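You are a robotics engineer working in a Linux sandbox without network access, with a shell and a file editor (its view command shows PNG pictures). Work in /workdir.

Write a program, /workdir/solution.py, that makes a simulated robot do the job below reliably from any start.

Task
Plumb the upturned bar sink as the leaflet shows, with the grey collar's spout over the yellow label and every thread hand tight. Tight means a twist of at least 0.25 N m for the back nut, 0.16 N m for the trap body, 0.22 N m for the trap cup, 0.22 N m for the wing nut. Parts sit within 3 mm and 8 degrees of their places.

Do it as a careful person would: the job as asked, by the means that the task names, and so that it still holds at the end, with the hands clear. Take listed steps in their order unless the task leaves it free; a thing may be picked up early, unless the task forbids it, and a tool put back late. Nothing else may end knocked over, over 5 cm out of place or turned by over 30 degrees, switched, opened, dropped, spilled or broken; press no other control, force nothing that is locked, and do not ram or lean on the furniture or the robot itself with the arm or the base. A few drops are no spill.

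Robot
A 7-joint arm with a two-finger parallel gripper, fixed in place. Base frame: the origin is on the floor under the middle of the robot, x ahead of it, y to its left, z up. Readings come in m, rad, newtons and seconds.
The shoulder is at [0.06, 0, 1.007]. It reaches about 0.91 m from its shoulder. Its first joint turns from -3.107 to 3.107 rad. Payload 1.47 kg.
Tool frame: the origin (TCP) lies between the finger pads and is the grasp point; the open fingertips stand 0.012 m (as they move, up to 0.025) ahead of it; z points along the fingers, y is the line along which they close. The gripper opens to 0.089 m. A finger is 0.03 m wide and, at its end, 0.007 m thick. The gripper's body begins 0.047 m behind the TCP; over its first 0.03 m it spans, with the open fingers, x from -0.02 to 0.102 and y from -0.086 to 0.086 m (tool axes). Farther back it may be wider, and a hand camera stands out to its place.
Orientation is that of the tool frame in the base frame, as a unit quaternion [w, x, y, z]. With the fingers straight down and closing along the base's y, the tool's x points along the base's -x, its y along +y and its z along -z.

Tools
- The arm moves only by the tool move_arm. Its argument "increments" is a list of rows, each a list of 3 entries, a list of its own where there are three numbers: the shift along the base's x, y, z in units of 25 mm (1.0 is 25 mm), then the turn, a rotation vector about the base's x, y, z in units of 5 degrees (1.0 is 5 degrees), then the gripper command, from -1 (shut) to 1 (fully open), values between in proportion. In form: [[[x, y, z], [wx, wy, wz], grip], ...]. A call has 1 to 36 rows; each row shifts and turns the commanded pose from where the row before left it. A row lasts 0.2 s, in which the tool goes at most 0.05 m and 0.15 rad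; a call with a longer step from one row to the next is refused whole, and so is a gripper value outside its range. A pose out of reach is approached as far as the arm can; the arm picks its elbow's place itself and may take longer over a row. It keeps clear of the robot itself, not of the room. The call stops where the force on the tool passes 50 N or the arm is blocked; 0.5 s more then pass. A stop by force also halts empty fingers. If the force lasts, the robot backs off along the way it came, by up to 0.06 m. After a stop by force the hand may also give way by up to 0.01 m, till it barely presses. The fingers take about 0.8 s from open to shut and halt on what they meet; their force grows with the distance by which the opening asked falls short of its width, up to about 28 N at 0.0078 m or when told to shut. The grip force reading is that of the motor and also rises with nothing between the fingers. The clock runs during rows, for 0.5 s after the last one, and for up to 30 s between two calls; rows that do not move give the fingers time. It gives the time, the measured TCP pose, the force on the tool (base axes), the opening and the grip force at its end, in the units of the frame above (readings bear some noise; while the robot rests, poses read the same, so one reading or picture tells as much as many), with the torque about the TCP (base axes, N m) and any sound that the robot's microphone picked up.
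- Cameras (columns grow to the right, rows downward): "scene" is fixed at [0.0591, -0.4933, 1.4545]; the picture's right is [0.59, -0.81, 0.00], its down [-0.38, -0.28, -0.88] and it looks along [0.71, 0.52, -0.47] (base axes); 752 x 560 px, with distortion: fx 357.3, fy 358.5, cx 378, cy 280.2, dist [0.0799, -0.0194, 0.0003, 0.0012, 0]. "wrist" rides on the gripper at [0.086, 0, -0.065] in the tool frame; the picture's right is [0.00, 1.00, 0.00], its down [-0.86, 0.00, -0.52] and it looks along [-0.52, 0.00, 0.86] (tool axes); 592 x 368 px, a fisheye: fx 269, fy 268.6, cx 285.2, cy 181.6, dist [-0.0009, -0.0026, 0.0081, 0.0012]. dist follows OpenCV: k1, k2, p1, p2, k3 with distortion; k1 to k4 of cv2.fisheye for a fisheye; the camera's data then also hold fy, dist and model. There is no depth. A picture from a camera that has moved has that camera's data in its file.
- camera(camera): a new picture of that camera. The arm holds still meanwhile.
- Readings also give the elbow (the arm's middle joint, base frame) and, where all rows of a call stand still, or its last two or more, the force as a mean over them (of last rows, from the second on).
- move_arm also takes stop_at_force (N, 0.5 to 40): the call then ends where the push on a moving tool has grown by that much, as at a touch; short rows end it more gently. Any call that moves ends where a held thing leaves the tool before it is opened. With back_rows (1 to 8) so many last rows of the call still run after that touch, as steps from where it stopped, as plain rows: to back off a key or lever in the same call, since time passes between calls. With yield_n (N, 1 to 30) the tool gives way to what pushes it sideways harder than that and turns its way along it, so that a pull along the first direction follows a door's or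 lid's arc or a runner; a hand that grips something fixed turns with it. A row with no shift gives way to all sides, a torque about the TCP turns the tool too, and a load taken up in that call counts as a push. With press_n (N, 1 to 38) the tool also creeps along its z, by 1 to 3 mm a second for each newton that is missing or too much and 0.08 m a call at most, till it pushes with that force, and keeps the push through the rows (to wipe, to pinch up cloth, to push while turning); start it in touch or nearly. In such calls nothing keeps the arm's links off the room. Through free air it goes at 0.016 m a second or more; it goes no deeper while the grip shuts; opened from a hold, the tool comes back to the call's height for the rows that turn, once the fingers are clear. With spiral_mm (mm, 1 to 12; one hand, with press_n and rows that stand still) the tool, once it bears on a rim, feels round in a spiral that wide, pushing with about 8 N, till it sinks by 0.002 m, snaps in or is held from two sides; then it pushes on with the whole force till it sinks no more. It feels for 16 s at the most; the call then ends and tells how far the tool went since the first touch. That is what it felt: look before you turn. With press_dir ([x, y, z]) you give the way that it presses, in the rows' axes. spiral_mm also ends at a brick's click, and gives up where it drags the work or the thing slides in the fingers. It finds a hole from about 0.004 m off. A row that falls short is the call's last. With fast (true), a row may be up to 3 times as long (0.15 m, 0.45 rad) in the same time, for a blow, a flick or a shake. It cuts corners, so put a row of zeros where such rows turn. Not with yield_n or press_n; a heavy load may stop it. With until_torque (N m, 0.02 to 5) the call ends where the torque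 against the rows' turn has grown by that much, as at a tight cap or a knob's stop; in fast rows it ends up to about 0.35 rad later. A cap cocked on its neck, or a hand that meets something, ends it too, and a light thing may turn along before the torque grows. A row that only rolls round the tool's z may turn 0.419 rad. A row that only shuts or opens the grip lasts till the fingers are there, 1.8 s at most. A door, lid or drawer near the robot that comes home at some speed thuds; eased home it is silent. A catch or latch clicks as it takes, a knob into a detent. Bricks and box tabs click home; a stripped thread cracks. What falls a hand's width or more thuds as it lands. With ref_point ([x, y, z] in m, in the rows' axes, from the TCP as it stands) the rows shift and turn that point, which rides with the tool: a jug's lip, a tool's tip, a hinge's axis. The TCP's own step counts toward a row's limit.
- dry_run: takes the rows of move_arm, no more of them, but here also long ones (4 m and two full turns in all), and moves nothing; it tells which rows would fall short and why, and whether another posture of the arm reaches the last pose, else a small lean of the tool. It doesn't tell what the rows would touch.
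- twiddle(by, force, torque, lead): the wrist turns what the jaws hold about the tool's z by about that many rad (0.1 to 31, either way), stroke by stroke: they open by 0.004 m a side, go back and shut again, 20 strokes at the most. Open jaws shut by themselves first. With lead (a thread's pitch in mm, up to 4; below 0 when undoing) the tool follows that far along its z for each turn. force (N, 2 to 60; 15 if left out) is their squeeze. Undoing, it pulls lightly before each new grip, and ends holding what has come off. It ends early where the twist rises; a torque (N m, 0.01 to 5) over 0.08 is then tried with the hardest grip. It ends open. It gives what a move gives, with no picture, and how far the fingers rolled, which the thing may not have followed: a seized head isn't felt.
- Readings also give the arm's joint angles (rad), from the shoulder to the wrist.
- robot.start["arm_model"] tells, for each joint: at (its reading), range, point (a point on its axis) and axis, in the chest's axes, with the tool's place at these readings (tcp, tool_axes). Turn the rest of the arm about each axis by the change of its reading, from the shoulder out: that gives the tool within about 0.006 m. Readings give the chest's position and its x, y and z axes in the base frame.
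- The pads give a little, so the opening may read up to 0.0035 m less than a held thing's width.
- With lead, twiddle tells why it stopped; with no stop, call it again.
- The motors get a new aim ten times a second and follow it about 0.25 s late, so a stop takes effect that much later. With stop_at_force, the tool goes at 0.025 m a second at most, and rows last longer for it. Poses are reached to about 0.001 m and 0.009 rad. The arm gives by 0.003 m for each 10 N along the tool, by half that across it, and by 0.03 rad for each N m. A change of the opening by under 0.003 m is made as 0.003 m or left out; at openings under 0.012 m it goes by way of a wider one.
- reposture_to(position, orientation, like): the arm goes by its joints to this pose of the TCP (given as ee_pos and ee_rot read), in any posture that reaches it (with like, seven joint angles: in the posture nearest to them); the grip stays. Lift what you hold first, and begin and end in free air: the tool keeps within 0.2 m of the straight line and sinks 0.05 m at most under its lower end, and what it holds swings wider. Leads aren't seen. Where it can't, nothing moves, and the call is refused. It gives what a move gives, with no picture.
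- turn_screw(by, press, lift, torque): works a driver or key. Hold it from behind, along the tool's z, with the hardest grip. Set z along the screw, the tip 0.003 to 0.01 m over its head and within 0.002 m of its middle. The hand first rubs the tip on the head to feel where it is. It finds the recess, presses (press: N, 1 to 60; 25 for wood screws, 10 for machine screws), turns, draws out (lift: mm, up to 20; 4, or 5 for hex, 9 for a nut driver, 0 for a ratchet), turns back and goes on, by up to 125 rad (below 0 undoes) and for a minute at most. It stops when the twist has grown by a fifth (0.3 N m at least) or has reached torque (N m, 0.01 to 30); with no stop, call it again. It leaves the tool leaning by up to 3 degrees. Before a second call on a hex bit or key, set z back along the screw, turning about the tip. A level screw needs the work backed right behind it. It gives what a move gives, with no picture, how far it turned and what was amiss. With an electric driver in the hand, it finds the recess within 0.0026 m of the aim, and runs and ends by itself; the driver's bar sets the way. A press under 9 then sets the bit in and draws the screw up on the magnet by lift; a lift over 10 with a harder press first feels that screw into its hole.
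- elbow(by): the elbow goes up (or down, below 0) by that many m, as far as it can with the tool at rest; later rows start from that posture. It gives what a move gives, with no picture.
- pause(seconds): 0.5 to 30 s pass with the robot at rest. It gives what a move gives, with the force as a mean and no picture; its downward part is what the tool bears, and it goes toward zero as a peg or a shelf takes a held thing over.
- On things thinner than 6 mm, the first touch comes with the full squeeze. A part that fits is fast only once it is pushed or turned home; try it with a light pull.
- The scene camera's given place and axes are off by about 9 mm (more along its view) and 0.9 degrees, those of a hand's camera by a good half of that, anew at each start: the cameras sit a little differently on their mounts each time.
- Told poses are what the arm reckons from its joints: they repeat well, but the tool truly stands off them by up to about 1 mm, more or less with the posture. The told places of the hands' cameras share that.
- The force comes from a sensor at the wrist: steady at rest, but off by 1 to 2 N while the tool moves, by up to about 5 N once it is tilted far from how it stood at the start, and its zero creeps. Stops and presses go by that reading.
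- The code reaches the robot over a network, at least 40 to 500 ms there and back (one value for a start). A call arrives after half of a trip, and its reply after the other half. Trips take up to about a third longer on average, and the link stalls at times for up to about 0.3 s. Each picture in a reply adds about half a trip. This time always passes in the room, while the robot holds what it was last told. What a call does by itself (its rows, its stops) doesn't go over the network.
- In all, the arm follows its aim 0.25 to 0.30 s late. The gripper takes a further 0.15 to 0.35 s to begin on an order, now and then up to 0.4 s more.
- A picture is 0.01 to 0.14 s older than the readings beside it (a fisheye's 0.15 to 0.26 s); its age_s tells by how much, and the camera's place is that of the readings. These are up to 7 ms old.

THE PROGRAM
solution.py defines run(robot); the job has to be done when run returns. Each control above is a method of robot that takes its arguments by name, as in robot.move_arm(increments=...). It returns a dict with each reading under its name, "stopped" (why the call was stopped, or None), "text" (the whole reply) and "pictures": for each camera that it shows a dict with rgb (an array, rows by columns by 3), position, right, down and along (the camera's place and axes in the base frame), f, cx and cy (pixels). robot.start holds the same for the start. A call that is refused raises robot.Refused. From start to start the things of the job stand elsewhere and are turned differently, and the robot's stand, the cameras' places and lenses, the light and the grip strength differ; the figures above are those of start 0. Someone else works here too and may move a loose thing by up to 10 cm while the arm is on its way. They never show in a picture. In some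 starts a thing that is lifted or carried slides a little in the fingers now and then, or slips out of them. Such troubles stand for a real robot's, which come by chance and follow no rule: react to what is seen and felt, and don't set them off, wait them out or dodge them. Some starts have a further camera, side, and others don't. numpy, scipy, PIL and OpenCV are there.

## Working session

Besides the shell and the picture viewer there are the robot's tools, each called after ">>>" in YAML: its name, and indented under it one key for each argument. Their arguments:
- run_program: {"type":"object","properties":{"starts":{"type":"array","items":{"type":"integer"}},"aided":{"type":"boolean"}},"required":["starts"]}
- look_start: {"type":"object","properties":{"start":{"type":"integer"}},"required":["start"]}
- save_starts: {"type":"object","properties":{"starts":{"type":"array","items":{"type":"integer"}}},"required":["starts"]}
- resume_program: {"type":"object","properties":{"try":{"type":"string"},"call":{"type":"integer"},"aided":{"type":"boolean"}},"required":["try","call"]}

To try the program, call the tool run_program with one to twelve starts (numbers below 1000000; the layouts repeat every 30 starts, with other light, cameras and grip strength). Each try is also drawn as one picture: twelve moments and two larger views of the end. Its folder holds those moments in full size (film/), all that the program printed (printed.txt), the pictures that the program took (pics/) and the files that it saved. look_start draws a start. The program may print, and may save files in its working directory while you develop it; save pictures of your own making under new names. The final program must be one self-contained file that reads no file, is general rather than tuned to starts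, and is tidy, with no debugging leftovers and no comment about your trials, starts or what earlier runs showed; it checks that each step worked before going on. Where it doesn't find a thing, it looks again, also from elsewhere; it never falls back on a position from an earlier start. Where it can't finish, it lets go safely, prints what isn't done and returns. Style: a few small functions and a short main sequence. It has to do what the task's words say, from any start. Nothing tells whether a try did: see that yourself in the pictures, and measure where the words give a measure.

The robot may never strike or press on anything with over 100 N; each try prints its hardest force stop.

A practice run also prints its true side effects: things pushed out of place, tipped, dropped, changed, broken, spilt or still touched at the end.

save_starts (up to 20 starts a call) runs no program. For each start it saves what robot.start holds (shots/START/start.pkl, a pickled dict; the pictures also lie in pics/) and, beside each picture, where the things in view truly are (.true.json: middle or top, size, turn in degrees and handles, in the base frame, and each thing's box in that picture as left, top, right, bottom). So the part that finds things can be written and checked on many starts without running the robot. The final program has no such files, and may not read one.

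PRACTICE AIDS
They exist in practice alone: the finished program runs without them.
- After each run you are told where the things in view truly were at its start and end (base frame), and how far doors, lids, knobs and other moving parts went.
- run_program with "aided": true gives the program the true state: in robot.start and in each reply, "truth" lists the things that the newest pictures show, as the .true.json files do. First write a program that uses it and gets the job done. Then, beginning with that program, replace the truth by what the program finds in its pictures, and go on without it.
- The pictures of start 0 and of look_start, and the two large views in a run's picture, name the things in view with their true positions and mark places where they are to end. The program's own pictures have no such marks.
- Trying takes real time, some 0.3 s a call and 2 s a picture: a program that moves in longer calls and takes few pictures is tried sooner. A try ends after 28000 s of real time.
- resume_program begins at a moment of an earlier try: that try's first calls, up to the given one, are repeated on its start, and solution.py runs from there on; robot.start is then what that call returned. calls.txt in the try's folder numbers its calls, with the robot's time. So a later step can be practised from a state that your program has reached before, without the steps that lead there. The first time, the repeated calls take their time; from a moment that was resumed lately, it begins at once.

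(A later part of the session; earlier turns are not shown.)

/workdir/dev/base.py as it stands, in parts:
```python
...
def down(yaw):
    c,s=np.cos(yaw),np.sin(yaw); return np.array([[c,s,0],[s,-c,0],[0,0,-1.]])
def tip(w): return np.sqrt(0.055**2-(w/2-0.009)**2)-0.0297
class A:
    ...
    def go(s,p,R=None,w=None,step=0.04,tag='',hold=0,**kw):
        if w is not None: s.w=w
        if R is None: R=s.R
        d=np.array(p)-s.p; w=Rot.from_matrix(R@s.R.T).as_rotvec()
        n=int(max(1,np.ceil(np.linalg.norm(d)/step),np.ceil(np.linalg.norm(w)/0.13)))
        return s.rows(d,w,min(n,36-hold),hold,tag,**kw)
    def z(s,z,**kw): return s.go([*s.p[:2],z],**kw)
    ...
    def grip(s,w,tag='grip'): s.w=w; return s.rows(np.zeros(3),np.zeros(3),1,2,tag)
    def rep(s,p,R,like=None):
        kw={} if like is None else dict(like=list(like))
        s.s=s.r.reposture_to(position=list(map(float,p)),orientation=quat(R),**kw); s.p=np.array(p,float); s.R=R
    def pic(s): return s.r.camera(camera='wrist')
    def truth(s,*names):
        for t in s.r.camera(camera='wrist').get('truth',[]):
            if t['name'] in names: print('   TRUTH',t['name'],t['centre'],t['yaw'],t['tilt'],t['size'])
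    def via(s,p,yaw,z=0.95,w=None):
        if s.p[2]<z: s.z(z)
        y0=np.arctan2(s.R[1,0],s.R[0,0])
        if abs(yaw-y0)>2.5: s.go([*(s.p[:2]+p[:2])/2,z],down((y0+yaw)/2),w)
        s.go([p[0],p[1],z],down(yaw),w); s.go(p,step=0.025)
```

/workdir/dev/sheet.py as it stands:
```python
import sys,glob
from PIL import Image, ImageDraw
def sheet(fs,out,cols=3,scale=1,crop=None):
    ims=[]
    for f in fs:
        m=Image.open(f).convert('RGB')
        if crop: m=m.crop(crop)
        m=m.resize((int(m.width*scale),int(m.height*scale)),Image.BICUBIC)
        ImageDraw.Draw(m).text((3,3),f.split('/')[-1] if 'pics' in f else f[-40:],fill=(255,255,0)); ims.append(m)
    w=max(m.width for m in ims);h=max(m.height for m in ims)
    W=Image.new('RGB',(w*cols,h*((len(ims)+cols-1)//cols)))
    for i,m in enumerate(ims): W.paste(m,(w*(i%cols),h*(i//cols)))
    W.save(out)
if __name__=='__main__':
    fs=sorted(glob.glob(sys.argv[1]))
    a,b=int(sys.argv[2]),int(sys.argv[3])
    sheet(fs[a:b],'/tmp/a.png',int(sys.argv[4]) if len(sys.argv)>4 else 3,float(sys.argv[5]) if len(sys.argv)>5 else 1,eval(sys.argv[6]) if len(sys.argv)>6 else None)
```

View /tmp/a.png

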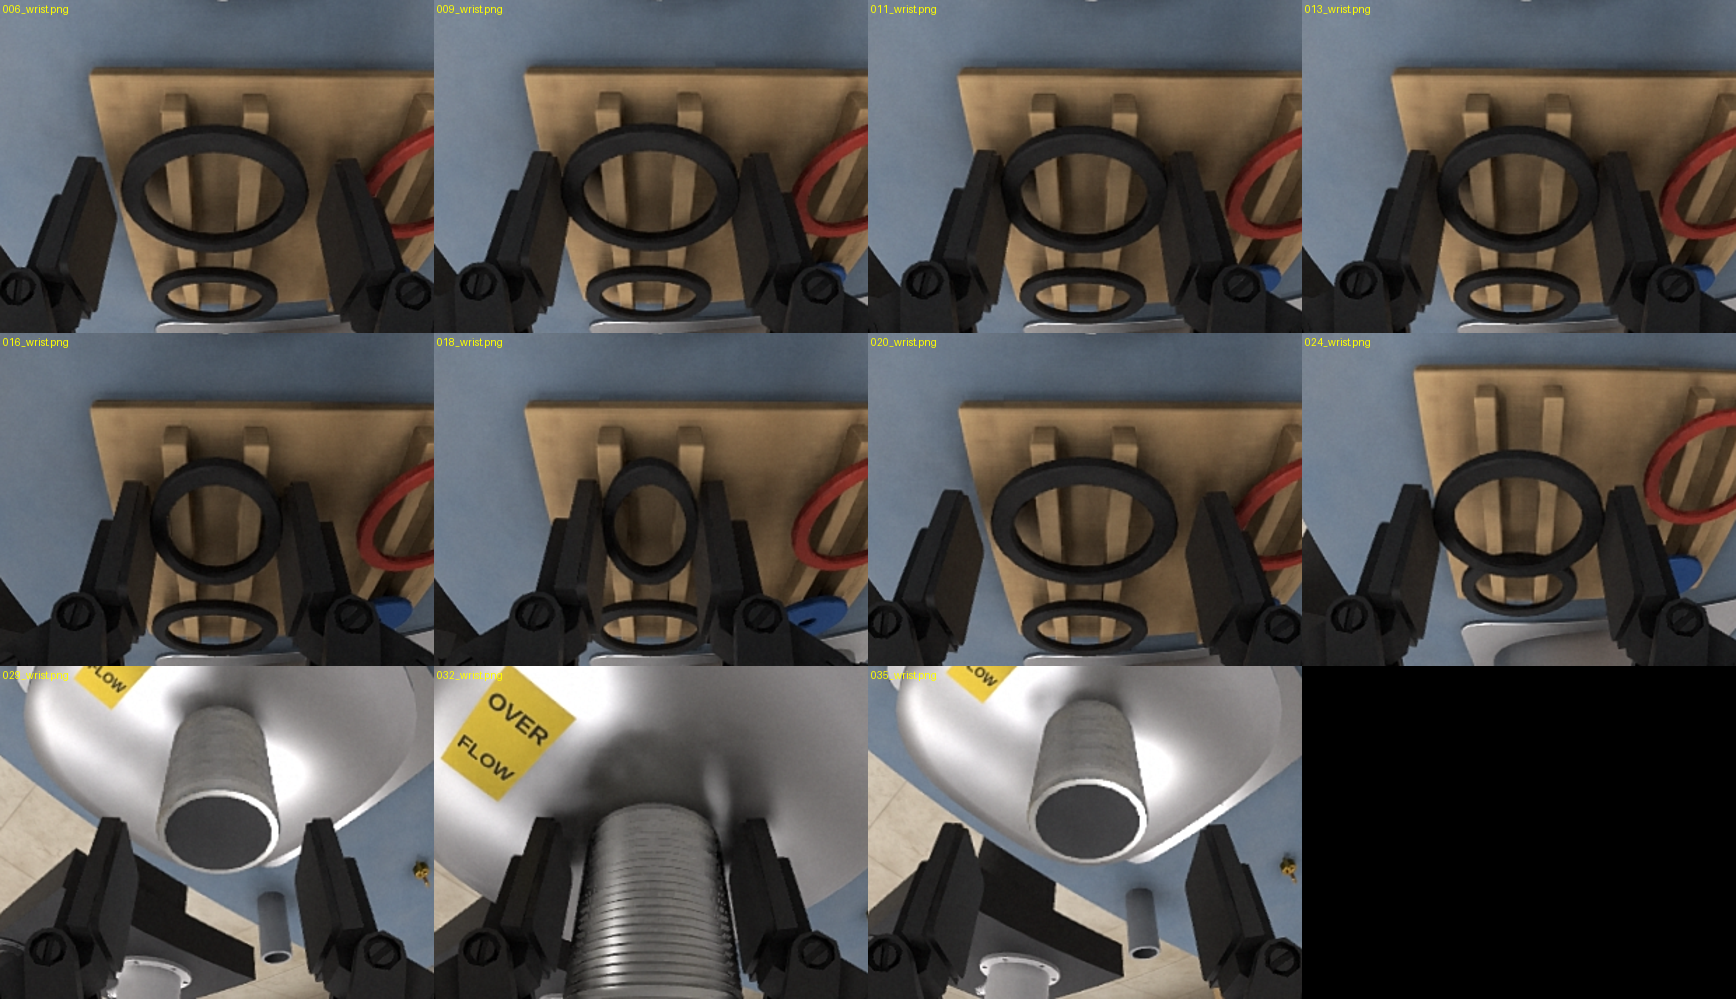

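```bash
cd /workdir; cp dev/base.py solution.py; cat >> solution.py <<'E'
def run(robot):
    a=A(robot)
    Z=np.array([0,0,1.]); O=np.zeros(3); tail=np.array([0.4727,0.2729])
    a.rep([0.45,0.3,1.0],down(0),[0.4,-0.3,0,1.8,0,1.5,0.4])
    for src,off in (([0.402,0.5375],0),([0.4005,0.4615],0.002)):
        a.via([*src,0.80],1.555,w=0.068,z=0.93)
        a.z(0.753+tip(0.048),step=0.01)
        a.grip(0.048); a.pic()
        a.z(0.80,step=0.01,tag='up'); a.truth('black gasket')
        a.via([*(tail+[off,0]),0.925],0.8,z=0.93); a.truth('black gasket')
        a.z(0.896-0.003+tip(0.048),step=0.002,tag='down'); a.truth('black gasket')
        a.grip(0.062); a.truth('black gasket')
        a.z(0.93,step=0.02); a.go([*tail,0.93],w=0.048); a.truth('black gasket')
        a.z(0.843+tip(0.048),step=0.003,stop_at_force=3,tag='push'); a.truth('black gasket')
        a.z(0.93,step=0.02); a.truth('black gasket','bar sink')
E
```

```text
(no output)
```

>>> run_program:
  starts: [1]
  aided: true

```text
start 1: the program ran to its end; ended at 55 s after 45 calls; force stops 0; side effects: none; picture: runs/013_start1/film.png
truly, at the start (base frame, m): bar sink middle [0.474, 0.238, 0.818], turned -89.0 degrees; black gasket middle [0.402, 0.537, 0.758], turned -91.0 degrees; overflow collar middle [0.52, 0.653, 0.749], turned -38.0 degrees; black gasket middle [0.4, 0.461, 0.758], turned -91.0 degrees; dip tube middle [0.329, 0.042, 0.777], turned -28.0 degrees; red seal middle [0.478, 0.535, 0.758], turned -91.0 degrees; blue washer middle [0.476, 0.459, 0.758], turned -91.0 degrees; clamp disc middle [0.608, -0.094, 0.744], turned -147.0 degrees; back nut middle [0.41, 0.627, 0.746], turned -99.0 degrees; trap body middle [0.653, 0.155, 0.765], turned -93.0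 degrees; trap cup middle [0.782, 0.008, 0.768], turned 150.0 degrees; wing nut middle [0.479, -0.048, 0.75], turned 82.0 degrees
truly, at the end (base frame, m): bar sink middle [0.474, 0.238, 0.818], turned -89.0 degrees; black gasket middle [0.473, 0.273, 0.893], turned -134.0 degrees; overflow collar middle [0.52, 0.653, 0.749], turned -38.0 degrees; black gasket middle [0.401, 0.462, 0.758], turned -91.0 degrees; dip tube middle [0.329, 0.042, 0.777], turned -28.0 degrees; red seal middle [0.478, 0.535, 0.758], turned -91.0 degrees; blue washer middle [0.476, 0.459, 0.758], turned -91.0 degrees; clamp disc middle [0.608, -0.094, 0.744], turned -147.0 degrees; back nut middle [0.41, 0.627, 0.746], turned -99.0 degrees; trap body middle [0.653, 0.155, 0.765], turned -93.0 degrees; trap cup middle [0.782, 0.008, 0.768], turned 150.0 degrees; wing nut middle [0.479, -0.048, 0.75], turned 82.0 degrees; seal rest middle [0.439, 0.498, 0.748], turned -91.0 degrees; waste leaflet middle [0.858, 0.294, 0.873], turned -95.0 degrees
, 0.058, 0.005]
   TRUTH black gasket [0.4, 0.461, 0.758] -91.0 0 [0.058, 0.058, 0.005]
push t=28.6 p=[0.4731, 0.2728, 0.9218] yaw=0.801 F=[0.4, -0.1, -0.1] T=[0.0, 0.07, 0.0] o=0.0484 g=0.1 j7=-0.19 stopped in row 5: the force on the tool changed by as much as was asked; the commanded pose now lies
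   TRUTH black gasket [0.473, 0.273, 0.894] -134.0 3 [0.058, 0.058, 0.005]
   TRUTH black gasket [0.4, 0.461, 0.758] -91.0 0 [0.058, 0.058, 0.005]
   TRUTH bar sink [0.474, 0.238, 0.818] -89.0 0 [0.3, 0.23, 0.156]
   TRUTH black gasket [0.473, 0.273, 0.894] -134.0 3 [0.058, 0.058, 0.005]
   TRUTH black gasket [0.4, 0.461, 0.758] -91.0 0 [0.058, 0.058, 0.005]
grip t=37.2 p=[0.4002, 0.4619, 0.7765] yaw=1.554 F=[0.2, 0.0, -0.2] T=[0.0, 0.02, 0.0] o=0.0488 g=0.4 j7=-0.417  mean force: [0.11, 0.01, -0.16]
up t=38.8 p=[0.4, 0.4613, 0.7998] yaw=1.554 F=[0.0, 0.0, 0.0] T=[-0.01, 0.01, 0.0] o=0.0488 g=0.1 j7=-0.429 
   TRUTH black gasket [0.473, 0.273, 0.894] -134.0 3 [0.058, 0.058, 0.005]
   TRUTH black gasket [0.4, 0.46, 0.782] -91.0 0 [0.058, 0.058, 0.005]
   TRUTH black gasket [0.473, 0.273, 0.894] -134.0 3 [0.058, 0.058, 0.005]
   TRUTH black gasket [0.401, 0.462, 0.758] -91.0 0 [0.058, 0.058, 0.005]
down t=45.6 p=[0.4751, 0.2734, 0.9191] yaw=0.795 F=[-0.7, -0.9, 5.1] T=[-0.12, -0.04, -0.03] o=0.0488 g=1.2 j7=-0.176 
   TRUTH black gasket [0.473, 0.273, 0.894] -134.0 2 [0.058, 0.058, 0.005]
   TRUTH black gasket [0.401, 0.462, 0.758] -91.0 0 [0.058, 0.058, 0.005]
grip t=48.0 p=[0.4747, 0.2737, 0.9193] yaw=0.795 F=[0.2, 0.4, 0.1] T=[-0.06, 0.02, 0.0] o=0.0624 g=0.0 j7=-0.175  mean force: [0.09, 0.2, 0.23]
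   TRUTH black gasket [0.473, 0.273, 0.894] -134.0 2 [0.058, 0.058, 0.005]
   TRUTH black gasket [0.401, 0.462, 0.758] -91.0 0 [0.058, 0.058, 0.005]
   TRUTH black gasket [0.473, 0.273, 0.894] -134.0 2 [0.058, 0.058, 0.005]
   TRUTH black gasket [0.401, 0.462, 0.758] -91.0 0 [0.058, 0.058, 0.005]
push t=52.9 p=[0.4728, 0.2733, 0.9194] yaw=0.795 F=[0.1, 0.1, 0.2] T=[-0.01, 0.04, 0.0] o=0.0484 g=0.1 j7=-0.173 stopped in row 6: the force on the tool changed by as much as was asked; the commanded pose now lies
   TRUTH black gasket [0.473, 0.273, 0.893] -134.0 1 [0.058, 0.058, 0.005]
   TRUTH black gasket [0.401, 0.462, 0.758] -91.0 0 [0.058, 0.058, 0.005]
   TRUTH bar sink [0.474, 0.238, 0.818] -89.0 0 [0.3, 0.23, 0.156]
   TRUTH black gasket [0.473, 0.273, 0.893] -134.0 1 [0.058, 0.058, 0.005]
   TRUTH black gasket [0.401, 0.462, 0.758] -91.0 0 [0.058, 0.058, 0.005]
```

```bash
cd /workdir; cut -c1-120 $(ls -d runs/* | tail -1)/printed.txt | head -22; cd dev;  python3 sheet.py "../$(cd ..; ls -d runs/* | tail -1)/pics/*wrist.png" -16 100 4 1.3 '(130,90,440,368)'
```

```text
grip t=11.4 p=[0.4022, 0.5377, 0.7763] yaw=1.554 F=[0.1, 0.3, 0.2] T=[-0.03, 0.0, 0.0] o=0.0484 g=1.3 j7=-0.36  mean for
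up t=13.1 p=[0.4019, 0.537, 0.7999] yaw=1.554 F=[0.2, 0.0, -0.4] T=[0.0, 0.03, 0.0] o=0.0484 g=0.8 j7=-0.367 
   TRUTH black gasket [0.402, 0.536, 0.782] -91.0 0 [0.058, 0.058, 0.005]
   TRUTH black gasket [0.4, 0.461, 0.758] -91.0 0 [0.058, 0.058, 0.005]
   TRUTH black gasket [0.472, 0.273, 0.907] -135.0 0 [0.058, 0.058, 0.005]
   TRUTH black gasket [0.4, 0.461, 0.758] -91.0 0 [0.058, 0.058, 0.005]
down t=22.0 p=[0.4721, 0.2727, 0.916] yaw=0.799 F=[-0.7, 0.6, 0.7] T=[0.04, 0.06, 0.01] o=0.0488 g=2.1 j7=-0.187 
   TRUTH black gasket [0.472, 0.272, 0.898] -134.0 1 [0.058, 0.058, 0.005]
   TRUTH black gasket [0.4, 0.461, 0.758] -91.0 0 [0.058, 0.058, 0.005]
grip t=24.0 p=[0.4724, 0.2726, 0.9162] yaw=0.799 F=[0.1, 0.0, -0.2] T=[0.01, 0.01, 0.0] o=0.0624 g=0.2 j7=-0.187  mean f
   TRUTH black gasket [0.472, 0.273, 0.89] -134.0 24 [0.058, 0.058, 0.005]
   TRUTH black gasket [0.4, 0.461, 0.758] -91.0 0 [0.058, 0.058, 0.005]
   TRUTH black gasket [0.472, 0.273, 0.89] -134.0 24 [0.058, 0.058, 0.005]
   TRUTH black gasket [0.4, 0.461, 0.758] -91.0 0 [0.058, 0.058, 0.005]
push t=28.6 p=[0.4731, 0.2728, 0.9218] yaw=0.801 F=[0.4, -0.1, -0.1] T=[0.0, 0.07, 0.0] o=0.0484 g=0.1 j7=-0.19 stopped 
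   TRUTH black gasket [0.473, 0.273, 0.894] -134.0 3 [0.058, 0.058, 0.005]
   TRUTH black gasket [0.4, 0.461, 0.758] -91.0 0 [0.058, 0.058, 0.005]
   TRUTH bar sink [0.474, 0.238, 0.818] -89.0 0 [0.3, 0.23, 0.156]
   TRUTH black gasket [0.473, 0.273, 0.894] -134.0 3 [0.058, 0.058, 0.005]
   TRUTH black gasket [0.4, 0.461, 0.758] -91.0 0 [0.058, 0.058, 0.005]
grip t=37.2 p=[0.4002, 0.4619, 0.7765] yaw=1.554 F=[0.2, 0.0, -0.2] T=[0.0, 0.02, 0.0] o=0.0488 g=0.4 j7=-0.417  mean fo
up t=38.8 p=[0.4, 0.4613, 0.7998] yaw=1.554 F=[0.0, 0.0, 0.0] T=[-0.01, 0.01, 0.0] o=0.0488 g=0.1 j7=-0.429 
```

View /tmp/a.png

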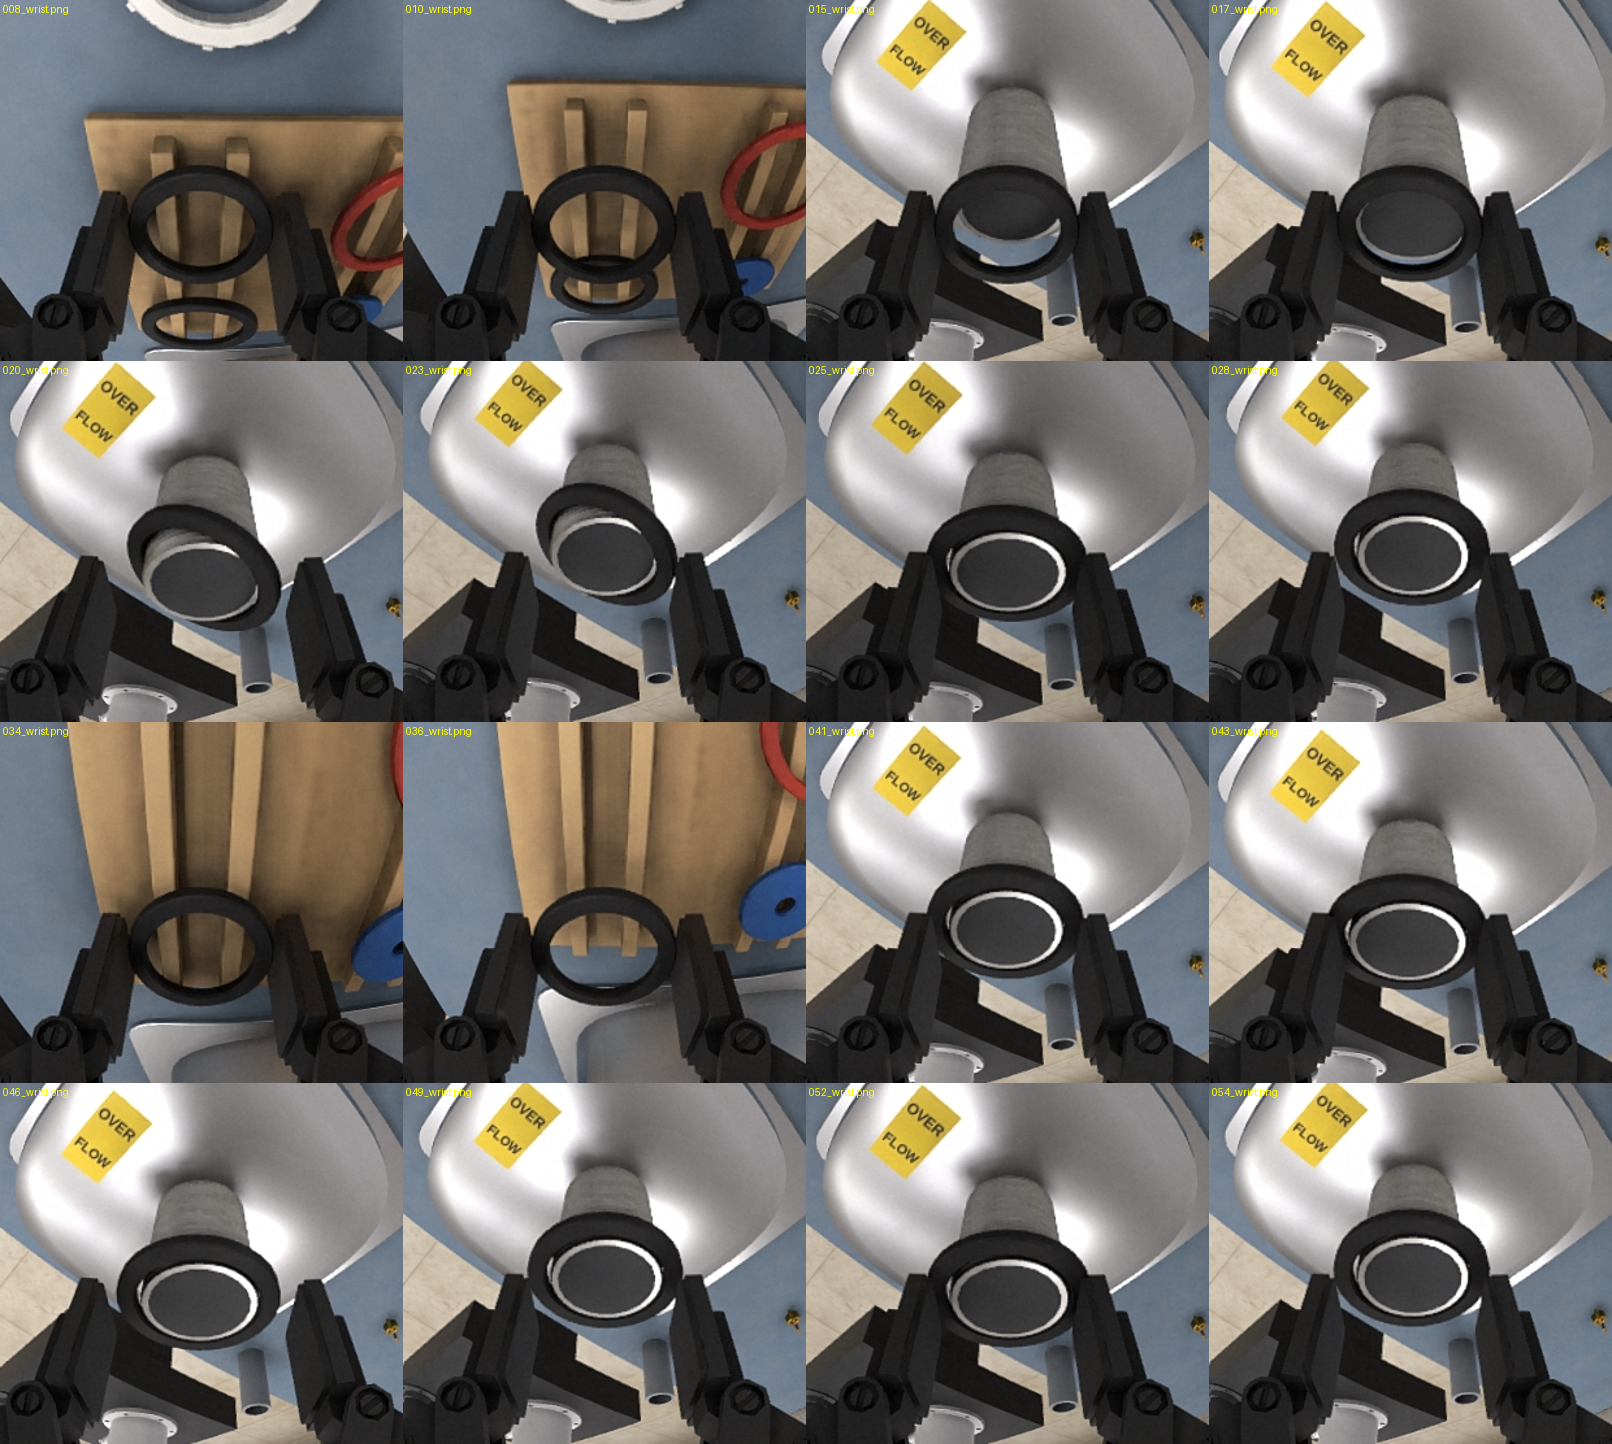

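```bash
cd /workdir; ls; ls dev runs; cat dev/base.py; cat solution.py | tail -80
```

```text
dev
pics
runs
shots
solution.py
start0
dev:
ba.py
base.py
cam.py
d1.npy
d1b.npy
leaf.py
m2.py
m3.py
meas.py
sheet.py
tab.py

runs:
002_start1
004_start1
005_start1
006_start1
007_start1
008_start1
009_start1
010_start1
011_start1
012_start1
013_start1
import numpy as np
from scipy.spatial.transform import Rotation as Rot
def quat(R):
    x,y,z,w=Rot.from_matrix(R).as_quat(); return [w,x,y,z]
def mat(q): return Rot.from_quat([q[1],q[2],q[3],q[0]]).as_matrix()
def down(yaw):
    c,s=np.cos(yaw),np.sin(yaw); return np.array([[c,s,0],[s,-c,0],[0,0,-1.]])
def tip(w): return np.sqrt(0.055**2-(w/2-0.009)**2)-0.0297
class A:
    def __init__(s,robot,w=0.0888):
        s.r=robot; s.s=robot.start; s.w=w; s.sync()
    def sync(s): s.p=np.array(s.s['ee_pos']); s.R=mat(s.s['ee_rot'])
    def show(s,tag):
        r=s.s; R=mat(r['ee_rot'])
        print(f"{tag} t={r['time']} p={r['ee_pos']} yaw={np.arctan2(R[1,0],R[0,0]):.3f} F={r['wrist_force']} T={r['torque']} o={r['opening']} g={r['grip_force']} j7={r['joint angles'][6]}",(r['stopped'] or '')[:100],*[l for l in r['text'].split('\n') if l.split(':')[0] not in ('time','ee_pos','ee_rot','wrist_force','torque','opening','grip_force','joint angles','elbow','chest position','chest axes','joints allow a turn about the tool\'s z of') and l!=r['stopped']])
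    def rows(s,d,w,n,hold=0,tag='',**kw):
        g=float(np.clip(s.w/0.0444-1,-1,1))
        rows=[[(np.array(d)/n/0.025).tolist(),(np.degrees(w)/n/5).tolist(),g]]*n+[[[0,0,0],[0,0,0],g]]*hold
        s.s=s.r.move_arm(increments=rows,**kw)
        s.p=s.p+d; s.R=Rot.from_rotvec(w).as_matrix()@s.R
        if s.s['stopped'] or 'press_n' in kw or 'yield_n' in kw: s.sync()
        if tag: s.show(tag)
        return s.s
    def go(s,p,R=None,w=None,step=0.04,tag='',hold=0,**kw):
        if w is not None: s.w=w
        if R is None: R=s.R
        d=np.array(p)-s.p; w=Rot.from_matrix(R@s.R.T).as_rotvec()
        n=int(max(1,np.ceil(np.linalg.norm(d)/step),np.ceil(np.linalg.norm(w)/0.13)))
        return s.rows(d,w,min(n,36-hold),hold,tag,**kw)
    def z(s,z,**kw): return s.go([*s.p[:2],z],**kw)
    def fine(s,n=3):
        p,R=s.p.copy(),s.R.copy()
        for i in range(n):
            e=p-s.s['ee_pos']; w=Rot.from_matrix(R@mat(s.s['ee_rot']).T).as_rotvec()
            print('  err',np.round(e*1000,1),np.round(w*1000))
            if np.linalg.norm(e[:2])<0.00025: break
            s.rows(e,w,1,1)
        s.p,s.R=p,R
    def grip(s,w,tag='grip'): s.w=w; return s.rows(np.zeros(3),np.zeros(3),1,2,tag)
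    def rep(s,p,R,like=None):
        kw={} if like is None else dict(like=list(like))
        s.s=s.r.reposture_to(position=list(map(float,p)),orientation=quat(R),**kw); s.p=np.array(p,float); s.R=R
    def pic(s): return s.r.camera(camera='wrist')
    def truth(s,*names):
        for t in s.r.camera(camera='wrist').get('truth',[]):
            if t['name'] in names: print('   TRUTH',t['name'],t['centre'],t['yaw'],t['tilt'],t['size'])
    def via(s,p,yaw,z=0.95,w=None):
        if s.p[2]<z: s.z(z)
        y0=np.arctan2(s.R[1,0],s.R[0,0])
        if abs(yaw-y0)>2.5: s.go([*(s.p[:2]+p[:2])/2,z],down((y0+yaw)/2),w)
        s.go([p[0],p[1],z],down(yaw),w); s.go(p,step=0.025)
import numpy as np
from scipy.spatial.transform import Rotation as Rot
def quat(R):
    x,y,z,w=Rot.from_matrix(R).as_quat(); return [w,x,y,z]
def mat(q): return Rot.from_quat([q[1],q[2],q[3],q[0]]).as_matrix()
def down(yaw):
    c,s=np.cos(yaw),np.sin(yaw); return np.array([[c,s,0],[s,-c,0],[0,0,-1.]])
def tip(w): return np.sqrt(0.055**2-(w/2-0.009)**2)-0.0297
class A:
    def __init__(s,robot,w=0.0888):
        s.r=robot; s.s=robot.start; s.w=w; s.sync()
    def sync(s): s.p=np.array(s.s['ee_pos']); s.R=mat(s.s['ee_rot'])
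    def show(s,tag):
        r=s.s; R=mat(r['ee_rot'])
        print(f"{tag} t={r['time']} p={r['ee_pos']} yaw={np.arctan2(R[1,0],R[0,0]):.3f} F={r['wrist_force']} T={r['torque']} o={r['opening']} g={r['grip_force']} j7={r['joint angles'][6]}",(r['stopped'] or '')[:100],*[l for l in r['text'].split('\n') if l.split(':')[0] not in ('time','ee_pos','ee_rot','wrist_force','torque','opening','grip_force','joint angles','elbow','chest position','chest axes','joints allow a turn about the tool\'s z of') and l!=r['stopped']])
    def rows(s,d,w,n,hold=0,tag='',**kw):
        g=float(np.clip(s.w/0.0444-1,-1,1))
        rows=[[(np.array(d)/n/0.025).tolist(),(np.degrees(w)/n/5).tolist(),g]]*n+[[[0,0,0],[0,0,0],g]]*hold
        s.s=s.r.move_arm(increments=rows,**kw)
        s.p=s.p+d; s.R=Rot.from_rotvec(w).as_matrix()@s.R
        if s.s['stopped'] or 'press_n' in kw or 'yield_n' in kw: s.sync()
        if tag: s.show(tag)
        return s.s
    def go(s,p,R=None,w=None,step=0.04,tag='',hold=0,**kw):
        if w is not None: s.w=w
        if R is None: R=s.R
        d=np.array(p)-s.p; w=Rot.from_matrix(R@s.R.T).as_rotvec()
        n=int(max(1,np.ceil(np.linalg.norm(d)/step),np.ceil(np.linalg.norm(w)/0.13)))
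        return s.rows(d,w,min(n,36-hold),hold,tag,**kw)
    def z(s,z,**kw): return s.go([*s.p[:2],z],**kw)
    def fine(s,n=3):
        p,R=s.p.copy(),s.R.copy()
        for i in range(n):
            e=p-s.s['ee_pos']; w=Rot.from_matrix(R@mat(s.s['ee_rot']).T).as_rotvec()
            print('  err',np.round(e*1000,1),np.round(w*1000))
            if np.linalg.norm(e[:2])<0.00025: break
            s.rows(e,w,1,1)
        s.p,s.R=p,R
    def grip(s,w,tag='grip'): s.w=w; return s.rows(np.zeros(3),np.zeros(3),1,2,tag)
    def rep(s,p,R,like=None):
        kw={} if like is None else dict(like=list(like))
        s.s=s.r.reposture_to(position=list(map(float,p)),orientation=quat(R),**kw); s.p=np.array(p,float); s.R=R
    def pic(s): return s.r.camera(camera='wrist')
    def truth(s,*names):
        for t in s.r.camera(camera='wrist').get('truth',[]):
            if t['name'] in names: print('   TRUTH',t['name'],t['centre'],t['yaw'],t['tilt'],t['size'])
    def via(s,p,yaw,z=0.95,w=None):
        if s.p[2]<z: s.z(z)
        y0=np.arctan2(s.R[1,0],s.R[0,0])
        if abs(yaw-y0)>2.5: s.go([*(s.p[:2]+p[:2])/2,z],down((y0+yaw)/2),w)
        s.go([p[0],p[1],z],down(yaw),w); s.go(p,step=0.025)
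def run(robot):
    a=A(robot)
    Z=np.array([0,0,1.]); O=np.zeros(3); tail=np.array([0.4727,0.2729])
    a.rep([0.45,0.3,1.0],down(0),[0.4,-0.3,0,1.8,0,1.5,0.4])
    for src,off in (([0.402,0.5375],0),([0.4005,0.4615],0.002)):
        a.via([*src,0.80],1.555,w=0.068,z=0.93)
        a.z(0.753+tip(0.048),step=0.01)
        a.grip(0.048); a.pic()
        a.z(0.80,step=0.01,tag='up'); a.truth('black gasket')
        a.via([*(tail+[off,0]),0.925],0.8,z=0.93); a.truth('black gasket')
        a.z(0.896-0.003+tip(0.048),step=0.002,tag='down'); a.truth('black gasket')
        a.grip(0.062); a.truth('black gasket')
        a.z(0.93,step=0.02); a.go([*tail,0.93],w=0.048); a.truth('black gasket')
        a.z(0.843+tip(0.048),step=0.003,stop_at_force=3,tag='push'); a.truth('black gasket')
        a.z(0.93,step=0.02); a.truth('black gasket','bar sink')
```

```bash
cd /workdir; cat dev/cam.py dev/meas.py dev/m2.py dev/sheet.py dev/tab.py; cat shots/1/pics/*wrist*.true.json | head -c 5000
```

```text
import numpy as np, cv2, json
from PIL import Image
def load(path):
    d=json.load(open(path.replace('.png','.json')))
    for k in ('position','right','down','along'): d[k]=np.array(d[k])
    d['rgb']=np.array(Image.open(path).convert('RGB'))
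    return d
def K(p): return np.array([[p['f'],0,p['cx']],[0,p.get('fy',p['f']),p['cy']],[0,0,1.]])
def axes(p): return np.array([p['right'],p['down'],p['along']])
def rays(p,uv):
    uv=np.asarray(uv,float).reshape(-1,1,2)
    if p.get('model')=='fisheye': n=cv2.fisheye.undistortPoints(uv,K(p),np.array(p['dist'],float))
    else: n=cv2.undistortPoints(uv,K(p),np.array(p.get('dist',np.zeros(5)),float))
    n=n.reshape(-1,2); d=np.c_[n,np.ones(len(n))]@axes(p)
    return d/np.linalg.norm(d,axis=1,keepdims=True)
def onplane(p,uv,z):
    d=rays(p,uv); return p['position']+d*((z-p['position'][2])/d[:,2])[:,None]
def project(p,X):
    X=np.asarray(X,float); c=(X-p['position'])@axes(p).T
    x,y,z=c[...,0],c[...,1],c[...,2]
    if p.get('model')=='fisheye':
        r=np.hypot(x,y)+1e-12; t=np.arctan2(r,z); k=p['dist']; t2=t*t
        s=t*(1+t2*(k[0]+t2*(k[1]+t2*(k[2]+t2*k[3]))))/r; a,b=x*s,y*s
    else:
        k=p.get('dist',np.zeros(5)); a,b=x/z,y/z; r2=a*a+b*b; s=1+r2*(k[0]+r2*(k[1]+r2*k[4]))
        a,b=a*s+2*k[2]*a*b+k[3]*(r2+2*a*a), b*s+k[2]*(r2+2*b*b)+2*k[3]*a*b
    return np.stack([p['f']*a+p['cx'],p.get('fy',p['f'])*b+p['cy']],-1)
from cam import *
from scipy.spatial.transform import Rotation as Rot
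from scipy.optimize import least_squares
from scipy.ndimage import map_coordinates, gaussian_filter
def corr(p,d):
    q=dict(p); A=axes(p).T; A=Rot.from_matrix(A).as_matrix()
    q['position']=p['position']+A@d[:3]; B=A@Rot.from_rotvec(d[3:]).as_matrix()
    q['right'],q['down'],q['along']=B.T; return q
def circ(c,r,n=90):
    t=np.linspace(0,2*np.pi,n,endpoint=False); return np.array(c)+r*np.c_[np.cos(t),np.sin(t),0*t]
def edges(p,P,rng):
    uv=project(p,P); t=np.roll(uv,-1,0)-np.roll(uv,1,0); n=np.c_[t[:,1],-t[:,0]]; n/=np.linalg.norm(n,axis=1,keepdims=True)
    s=np.arange(-rng-1,rng+1.01,0.25); X=uv[:,None]+n[:,None]*s[None,:,None]
    if 'f32' not in p: p['f32']=gaussian_filter(p['rgb'].astype(float),(0.6,0.6,0))
    V=np.stack([map_coordinates(p['f32'][...,k],[X[...,1],X[...,0]],order=1,mode='nearest') for k in range(3)],-1)
    G=np.linalg.norm(V[:,8:]-V[:,:-8],axis=-1); s=s[4:-4]
    i=np.argmax(G,1); ok=(i>0)&(i<len(s)-1)&(G.max(1)>15)&(uv[:,0]>3)&(uv[:,0]<588)&(uv[:,1]>3)&(uv[:,1]<364)
    return uv+n*s[i][:,None],n,ok
def draw(p,Ps,sc=4,pad=15):
    uvs=[project(p,P) for P in Ps]; a=np.vstack(uvs); x0,y0=np.maximum(a.min(0)-pad,0).astype(int); x1,y1=(a.max(0)+pad).astype(int)
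    m=cv2.resize(p['rgb'][y0:y1,x0:x1],None,fx=sc,fy=sc,interpolation=cv2.INTER_CUBIC).copy()
    for uv in uvs:
        for u,v in uv: cv2.circle(m,(int((u-x0+.5)*sc),int((v-y0+.5)*sc)),1,(0,255,0),-1)
    return m
def tile(ms,out,W=1600):
    rows=[[]];w=0
    for m in ms:
        if w+m.shape[1]>W and rows[-1]: rows.append([]); w=0
        rows[-1].append(m); w+=m.shape[1]
    H=sum(max(m.shape[0] for m in r) for r in rows); C=np.zeros((H,max(sum(m.shape[1] for m in r) for r in rows),3),np.uint8); y=0
    for r in rows:
        x=0
        for m in r: C[y:y+m.shape[0],x:x+m.shape[1]]=m; x+=m.shape[1]
        y+=max(m.shape[0] for m in r)
    Image.fromarray(C).save(out)
def ortho(p,c,u,v,w,h,res=0.0002,grid=0.01):
    u=np.array(u,float);v=np.array(v,float)
    a=np.arange(-w,w,res); b=np.arange(h,-h,-res); X=np.array(c)+a[None,:,None]*u+b[:,None,None]*v
    uv=project(p,X).astype(np.float32); m=cv2.remap(p['rgb'],uv[...,0],uv[...,1],cv2.INTER_CUBIC)
    for g in np.arange(-np.floor(w/grid),np.floor(w/grid)+1):
        for k in np.arange(-np.floor(h/grid),np.floor(h/grid)+1):
            cv2.circle(m,(int(round((g*grid+w)/res)),int(round((h-k*grid)/res))),3 if g==k==0 else 1,(255,0,0) if g==0 or k==0 else (0,255,0),-1)
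    return m
from meas import *
D=np.load('d1.npy'); L=lambda n: load(f'../runs/006_start1/pics/{n:03d}_wrist.png')
P={n:L(n) for n in (6,11,16,21,26,31,36,41,46,51,55,60,65,70,75,80,85,90,94)}
# name: centre, [(r,z)], views
O={'red':([0.478,0.535],[(0.029,0.760),(0.0235,0.760)],[70,75,80,90]),
'blue':([0.476,0.459],[(0.021,0.760),(0.0045,0.760)],[70,80,90]),
'gask':([0.402,0.537],[(0.029,0.761),(0.022,0.761)],[70,80,90]),
'nut':([0.41,0.627],[(0.027,0.752),(0.021,0.752)],[75,80,85,90]),
'disc':([0.608,-0.094],[(0.022,0.749),(0.005,0.749)],[31,41]),
'cup':([0.782,0.008],[(0.0275,0.797)],[26]),
'tube':([0.329,0.042],[(0.016,0.815),(0.013,0.815)],[46]),
'tail':([0.4734,0.273],[(0.017,0.896)],[55,60,65]),
}
names=list(O); x=np.r_[D,np.concatenate([O[k][0]+[r for r,z in O[k][1]] for k in names])]
def un(x):
    o={};i=6
    for k in names:
        n=len(O[k][1]); o[k]=(x[i:i+2],x[i+2:i+2+n]); i+=2+n
    return o
for rng in (5,4,3,2,2):
    o=un(x); Q={n:corr(p,x[:6]) for n,p in P.items()}; E=[]
    for k in names:
        for j,(r,z) in enumerate(O[k][1]):
            for v in O[k][2]:
                E.append((k,j,z,v,*edges(Q[v],circ([*o[k][0],z],o[k][1][j]),rng)))
    def res(x):
        o=un(x); Q={n:corr(p,x[:6]) for n,p in P.items()}
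        return np.concatenate([np.sum((project(Q[v],circ([*o[k][0],z],o[k][1][j]))-uv)*n,1)[ok] for k,j,z,v,uv,n,ok in E]+[(x[:6]-D)*[1e3,1e3,1e3,500,500,500]])
    x=least_squares(res,x,loss='cauchy',f_scale=0.5,x_scale=0.001).x
    print(np.median(np.abs(res(x))),np.round(x[:6],4))
o=un(x); np.save('d1b.npy',x[:6])
for k in names: print(k,np.round(o[k][0],4),np.round(o[k][1]*2000,1))
Q={n:corr(p,x[:6]) for n,p in P.items()}
tile([draw(Q[v],[circ([*o[k][0],z],o[k][1][j],40) for j,(r,z) in enumerate(O[k][1])],3) for k in names for v in O[k][2][:3]],'/tmp/a.png',1900)
import sys,glob
from PIL import Image, ImageDraw
def sheet(fs,out,cols=3,scale=1,crop=None):
    ims=[]
    for f in fs:
        m=Image.open(f).convert('RGB')
        if crop: m=m.crop(crop)
        m=m.resize((int(m.width*scale),int(m.height*scale)),Image.BICUBIC)
        ImageDraw.Draw(m).text((3,3),f.split('/')[-1] if 'pics' in f else f[-40:],fill=(255,255,0)); ims.append(m)
    w=max(m.width for m in ims);h=max(m.height for m in ims)
    W=Image.new('RGB',(w*cols,h*((len(ims)+cols-1)//cols)))
    for i,m in enumerate(ims): W.paste(m,(w*(i%cols),h*(i//cols)))
    W.save(out)
if __name__=='__main__':
    fs=sorted(glob.glob(sys.argv[1]))
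    a,b=int(sys.argv[2]),int(sys.argv[3])
    sheet(fs[a:b],'/tmp/a.png',int(sys.argv[4]) if len(sys.argv)>4 else 3,float(sys.argv[5]) if len(sys.argv)>5 else 1,eval(sys.argv[6]) if len(sys.argv)>6 else None)
import json,glob,pickle,numpy as np
for s in range(30):
    th={}
    for f in glob.glob(f'shots/{s}/pics/*.true.json'):
        for t in json.load(open(f))['things']:
            th[(t['name'],tuple(t['centre']))]=t
    d=pickle.load(open(f'shots/{s}/start.pkl','rb'))
    print('start',s,d['ee_pos'],d['ee_rot'],'chest',d['chest position'],'sh',d['arm_model']['point'][0],{c:(p['rgb'].shape[:2],p.get('model'),p['f'],np.round(p['position'],2).tolist()) for c,p in d['pictures'].items()})
    print('   ','; '.join(f"{k[0]} {t['centre']} y{t['yaw']:.0f} t{t['tilt']}" for k,t in sorted(th.items())))
{"time_s": 0.0, "things": [{"name": "bar sink", "centre": [0.474, 0.238, 0.818], "size": [0.3, 0.23, 0.156], "yaw": -89.0, "tilt": 0, "foot_top_z": [0.74, 0.896], "box": [369, 80, 529, 220]}, {"name": "black gasket", "centre": [0.402, 0.537, 0.758], "size": [0.058, 0.058, 0.005], "yaw": -91.0, "tilt": 0, "foot_top_z": [0.756, 0.761], "box": [544, 118, 564, 147]}, {"name": "overflow collar", "centre": [0.52, 0.653, 0.749], "size": [0.084, 0.056, 0.018], "yaw": -38.0, "tilt": 0, "foot_top_z": [0.74, 0.758], "box": [546, 162, 569, 190]}, {"name": "black gasket", "centre": [0.4, 0.461, 0.758], "size": [0.058, 0.058, 0.005], "yaw": -91.0, "tilt": 0, "foot_top_z": [0.756, 0.761], "box": [526, 113, 547, 143]}, {"name": "dip tube", "centre": [0.329, 0.042, 0.777], "size": [0.032, 0.032, 0.075], "yaw": -28.0, "tilt": 0, "foot_top_z": [0.74, 0.815], "box": [353, 51, 392, 81]}, {"name": "red seal", "centre": [0.478, 0.535, 0.758], "size": [0.058, 0.058, 0.004], "yaw": -91.0, "tilt": 0, "foot_top_z":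 [0.756, 0.76], "box": [535, 149, 552, 173]}, {"name": "blue washer", "centre": [0.476, 0.459, 0.758], "size": [0.042, 0.042, 0.004], "yaw": -91.0, "tilt": 0, "foot_top_z": [0.756, 0.76], "box": [522, 151, 533, 169]}, {"name": "clamp disc", "centre": [0.608, -0.094, 0.744], "size": [0.044, 0.044, 0.009], "yaw": -147.0, "tilt": 0, "foot_top_z": [0.74, 0.749], "box": [266, 200, 289, 220]}, {"name": "back nut", "centre": [0.41, 0.627, 0.746], "size": [0.056, 0.056, 0.012], "yaw": -99.0, "tilt": 0, "foot_top_z": [0.74, 0.752], "box": [558, 123, 577, 150]}, {"name": "trap body", "centre": [0.653, 0.155, 0.765], "size": [0.057, 0.089, 0.074], "yaw": -93.0, "tilt": 90, "foot_top_z": [0.728, 0.802], "box": [375, 211, 423, 255]}, {"name": "trap cup", "centre": [0.782, 0.008, 0.768], "size": [0.058, 0.058, 0.057], "yaw": 150.0, "tilt": 0, "foot_top_z": [0.74, 0.797], "box": [309, 258, 338, 292]}, {"name": "wing nut", "centre": [0.479, -0.048, 0.75], "size": [0.04, 0.018, 0.02], "yaw": 82.0, "tilt": 0, "foot_top_z": [0.74, 0.76], "box": [293, 143, 317, 155]}]}
```

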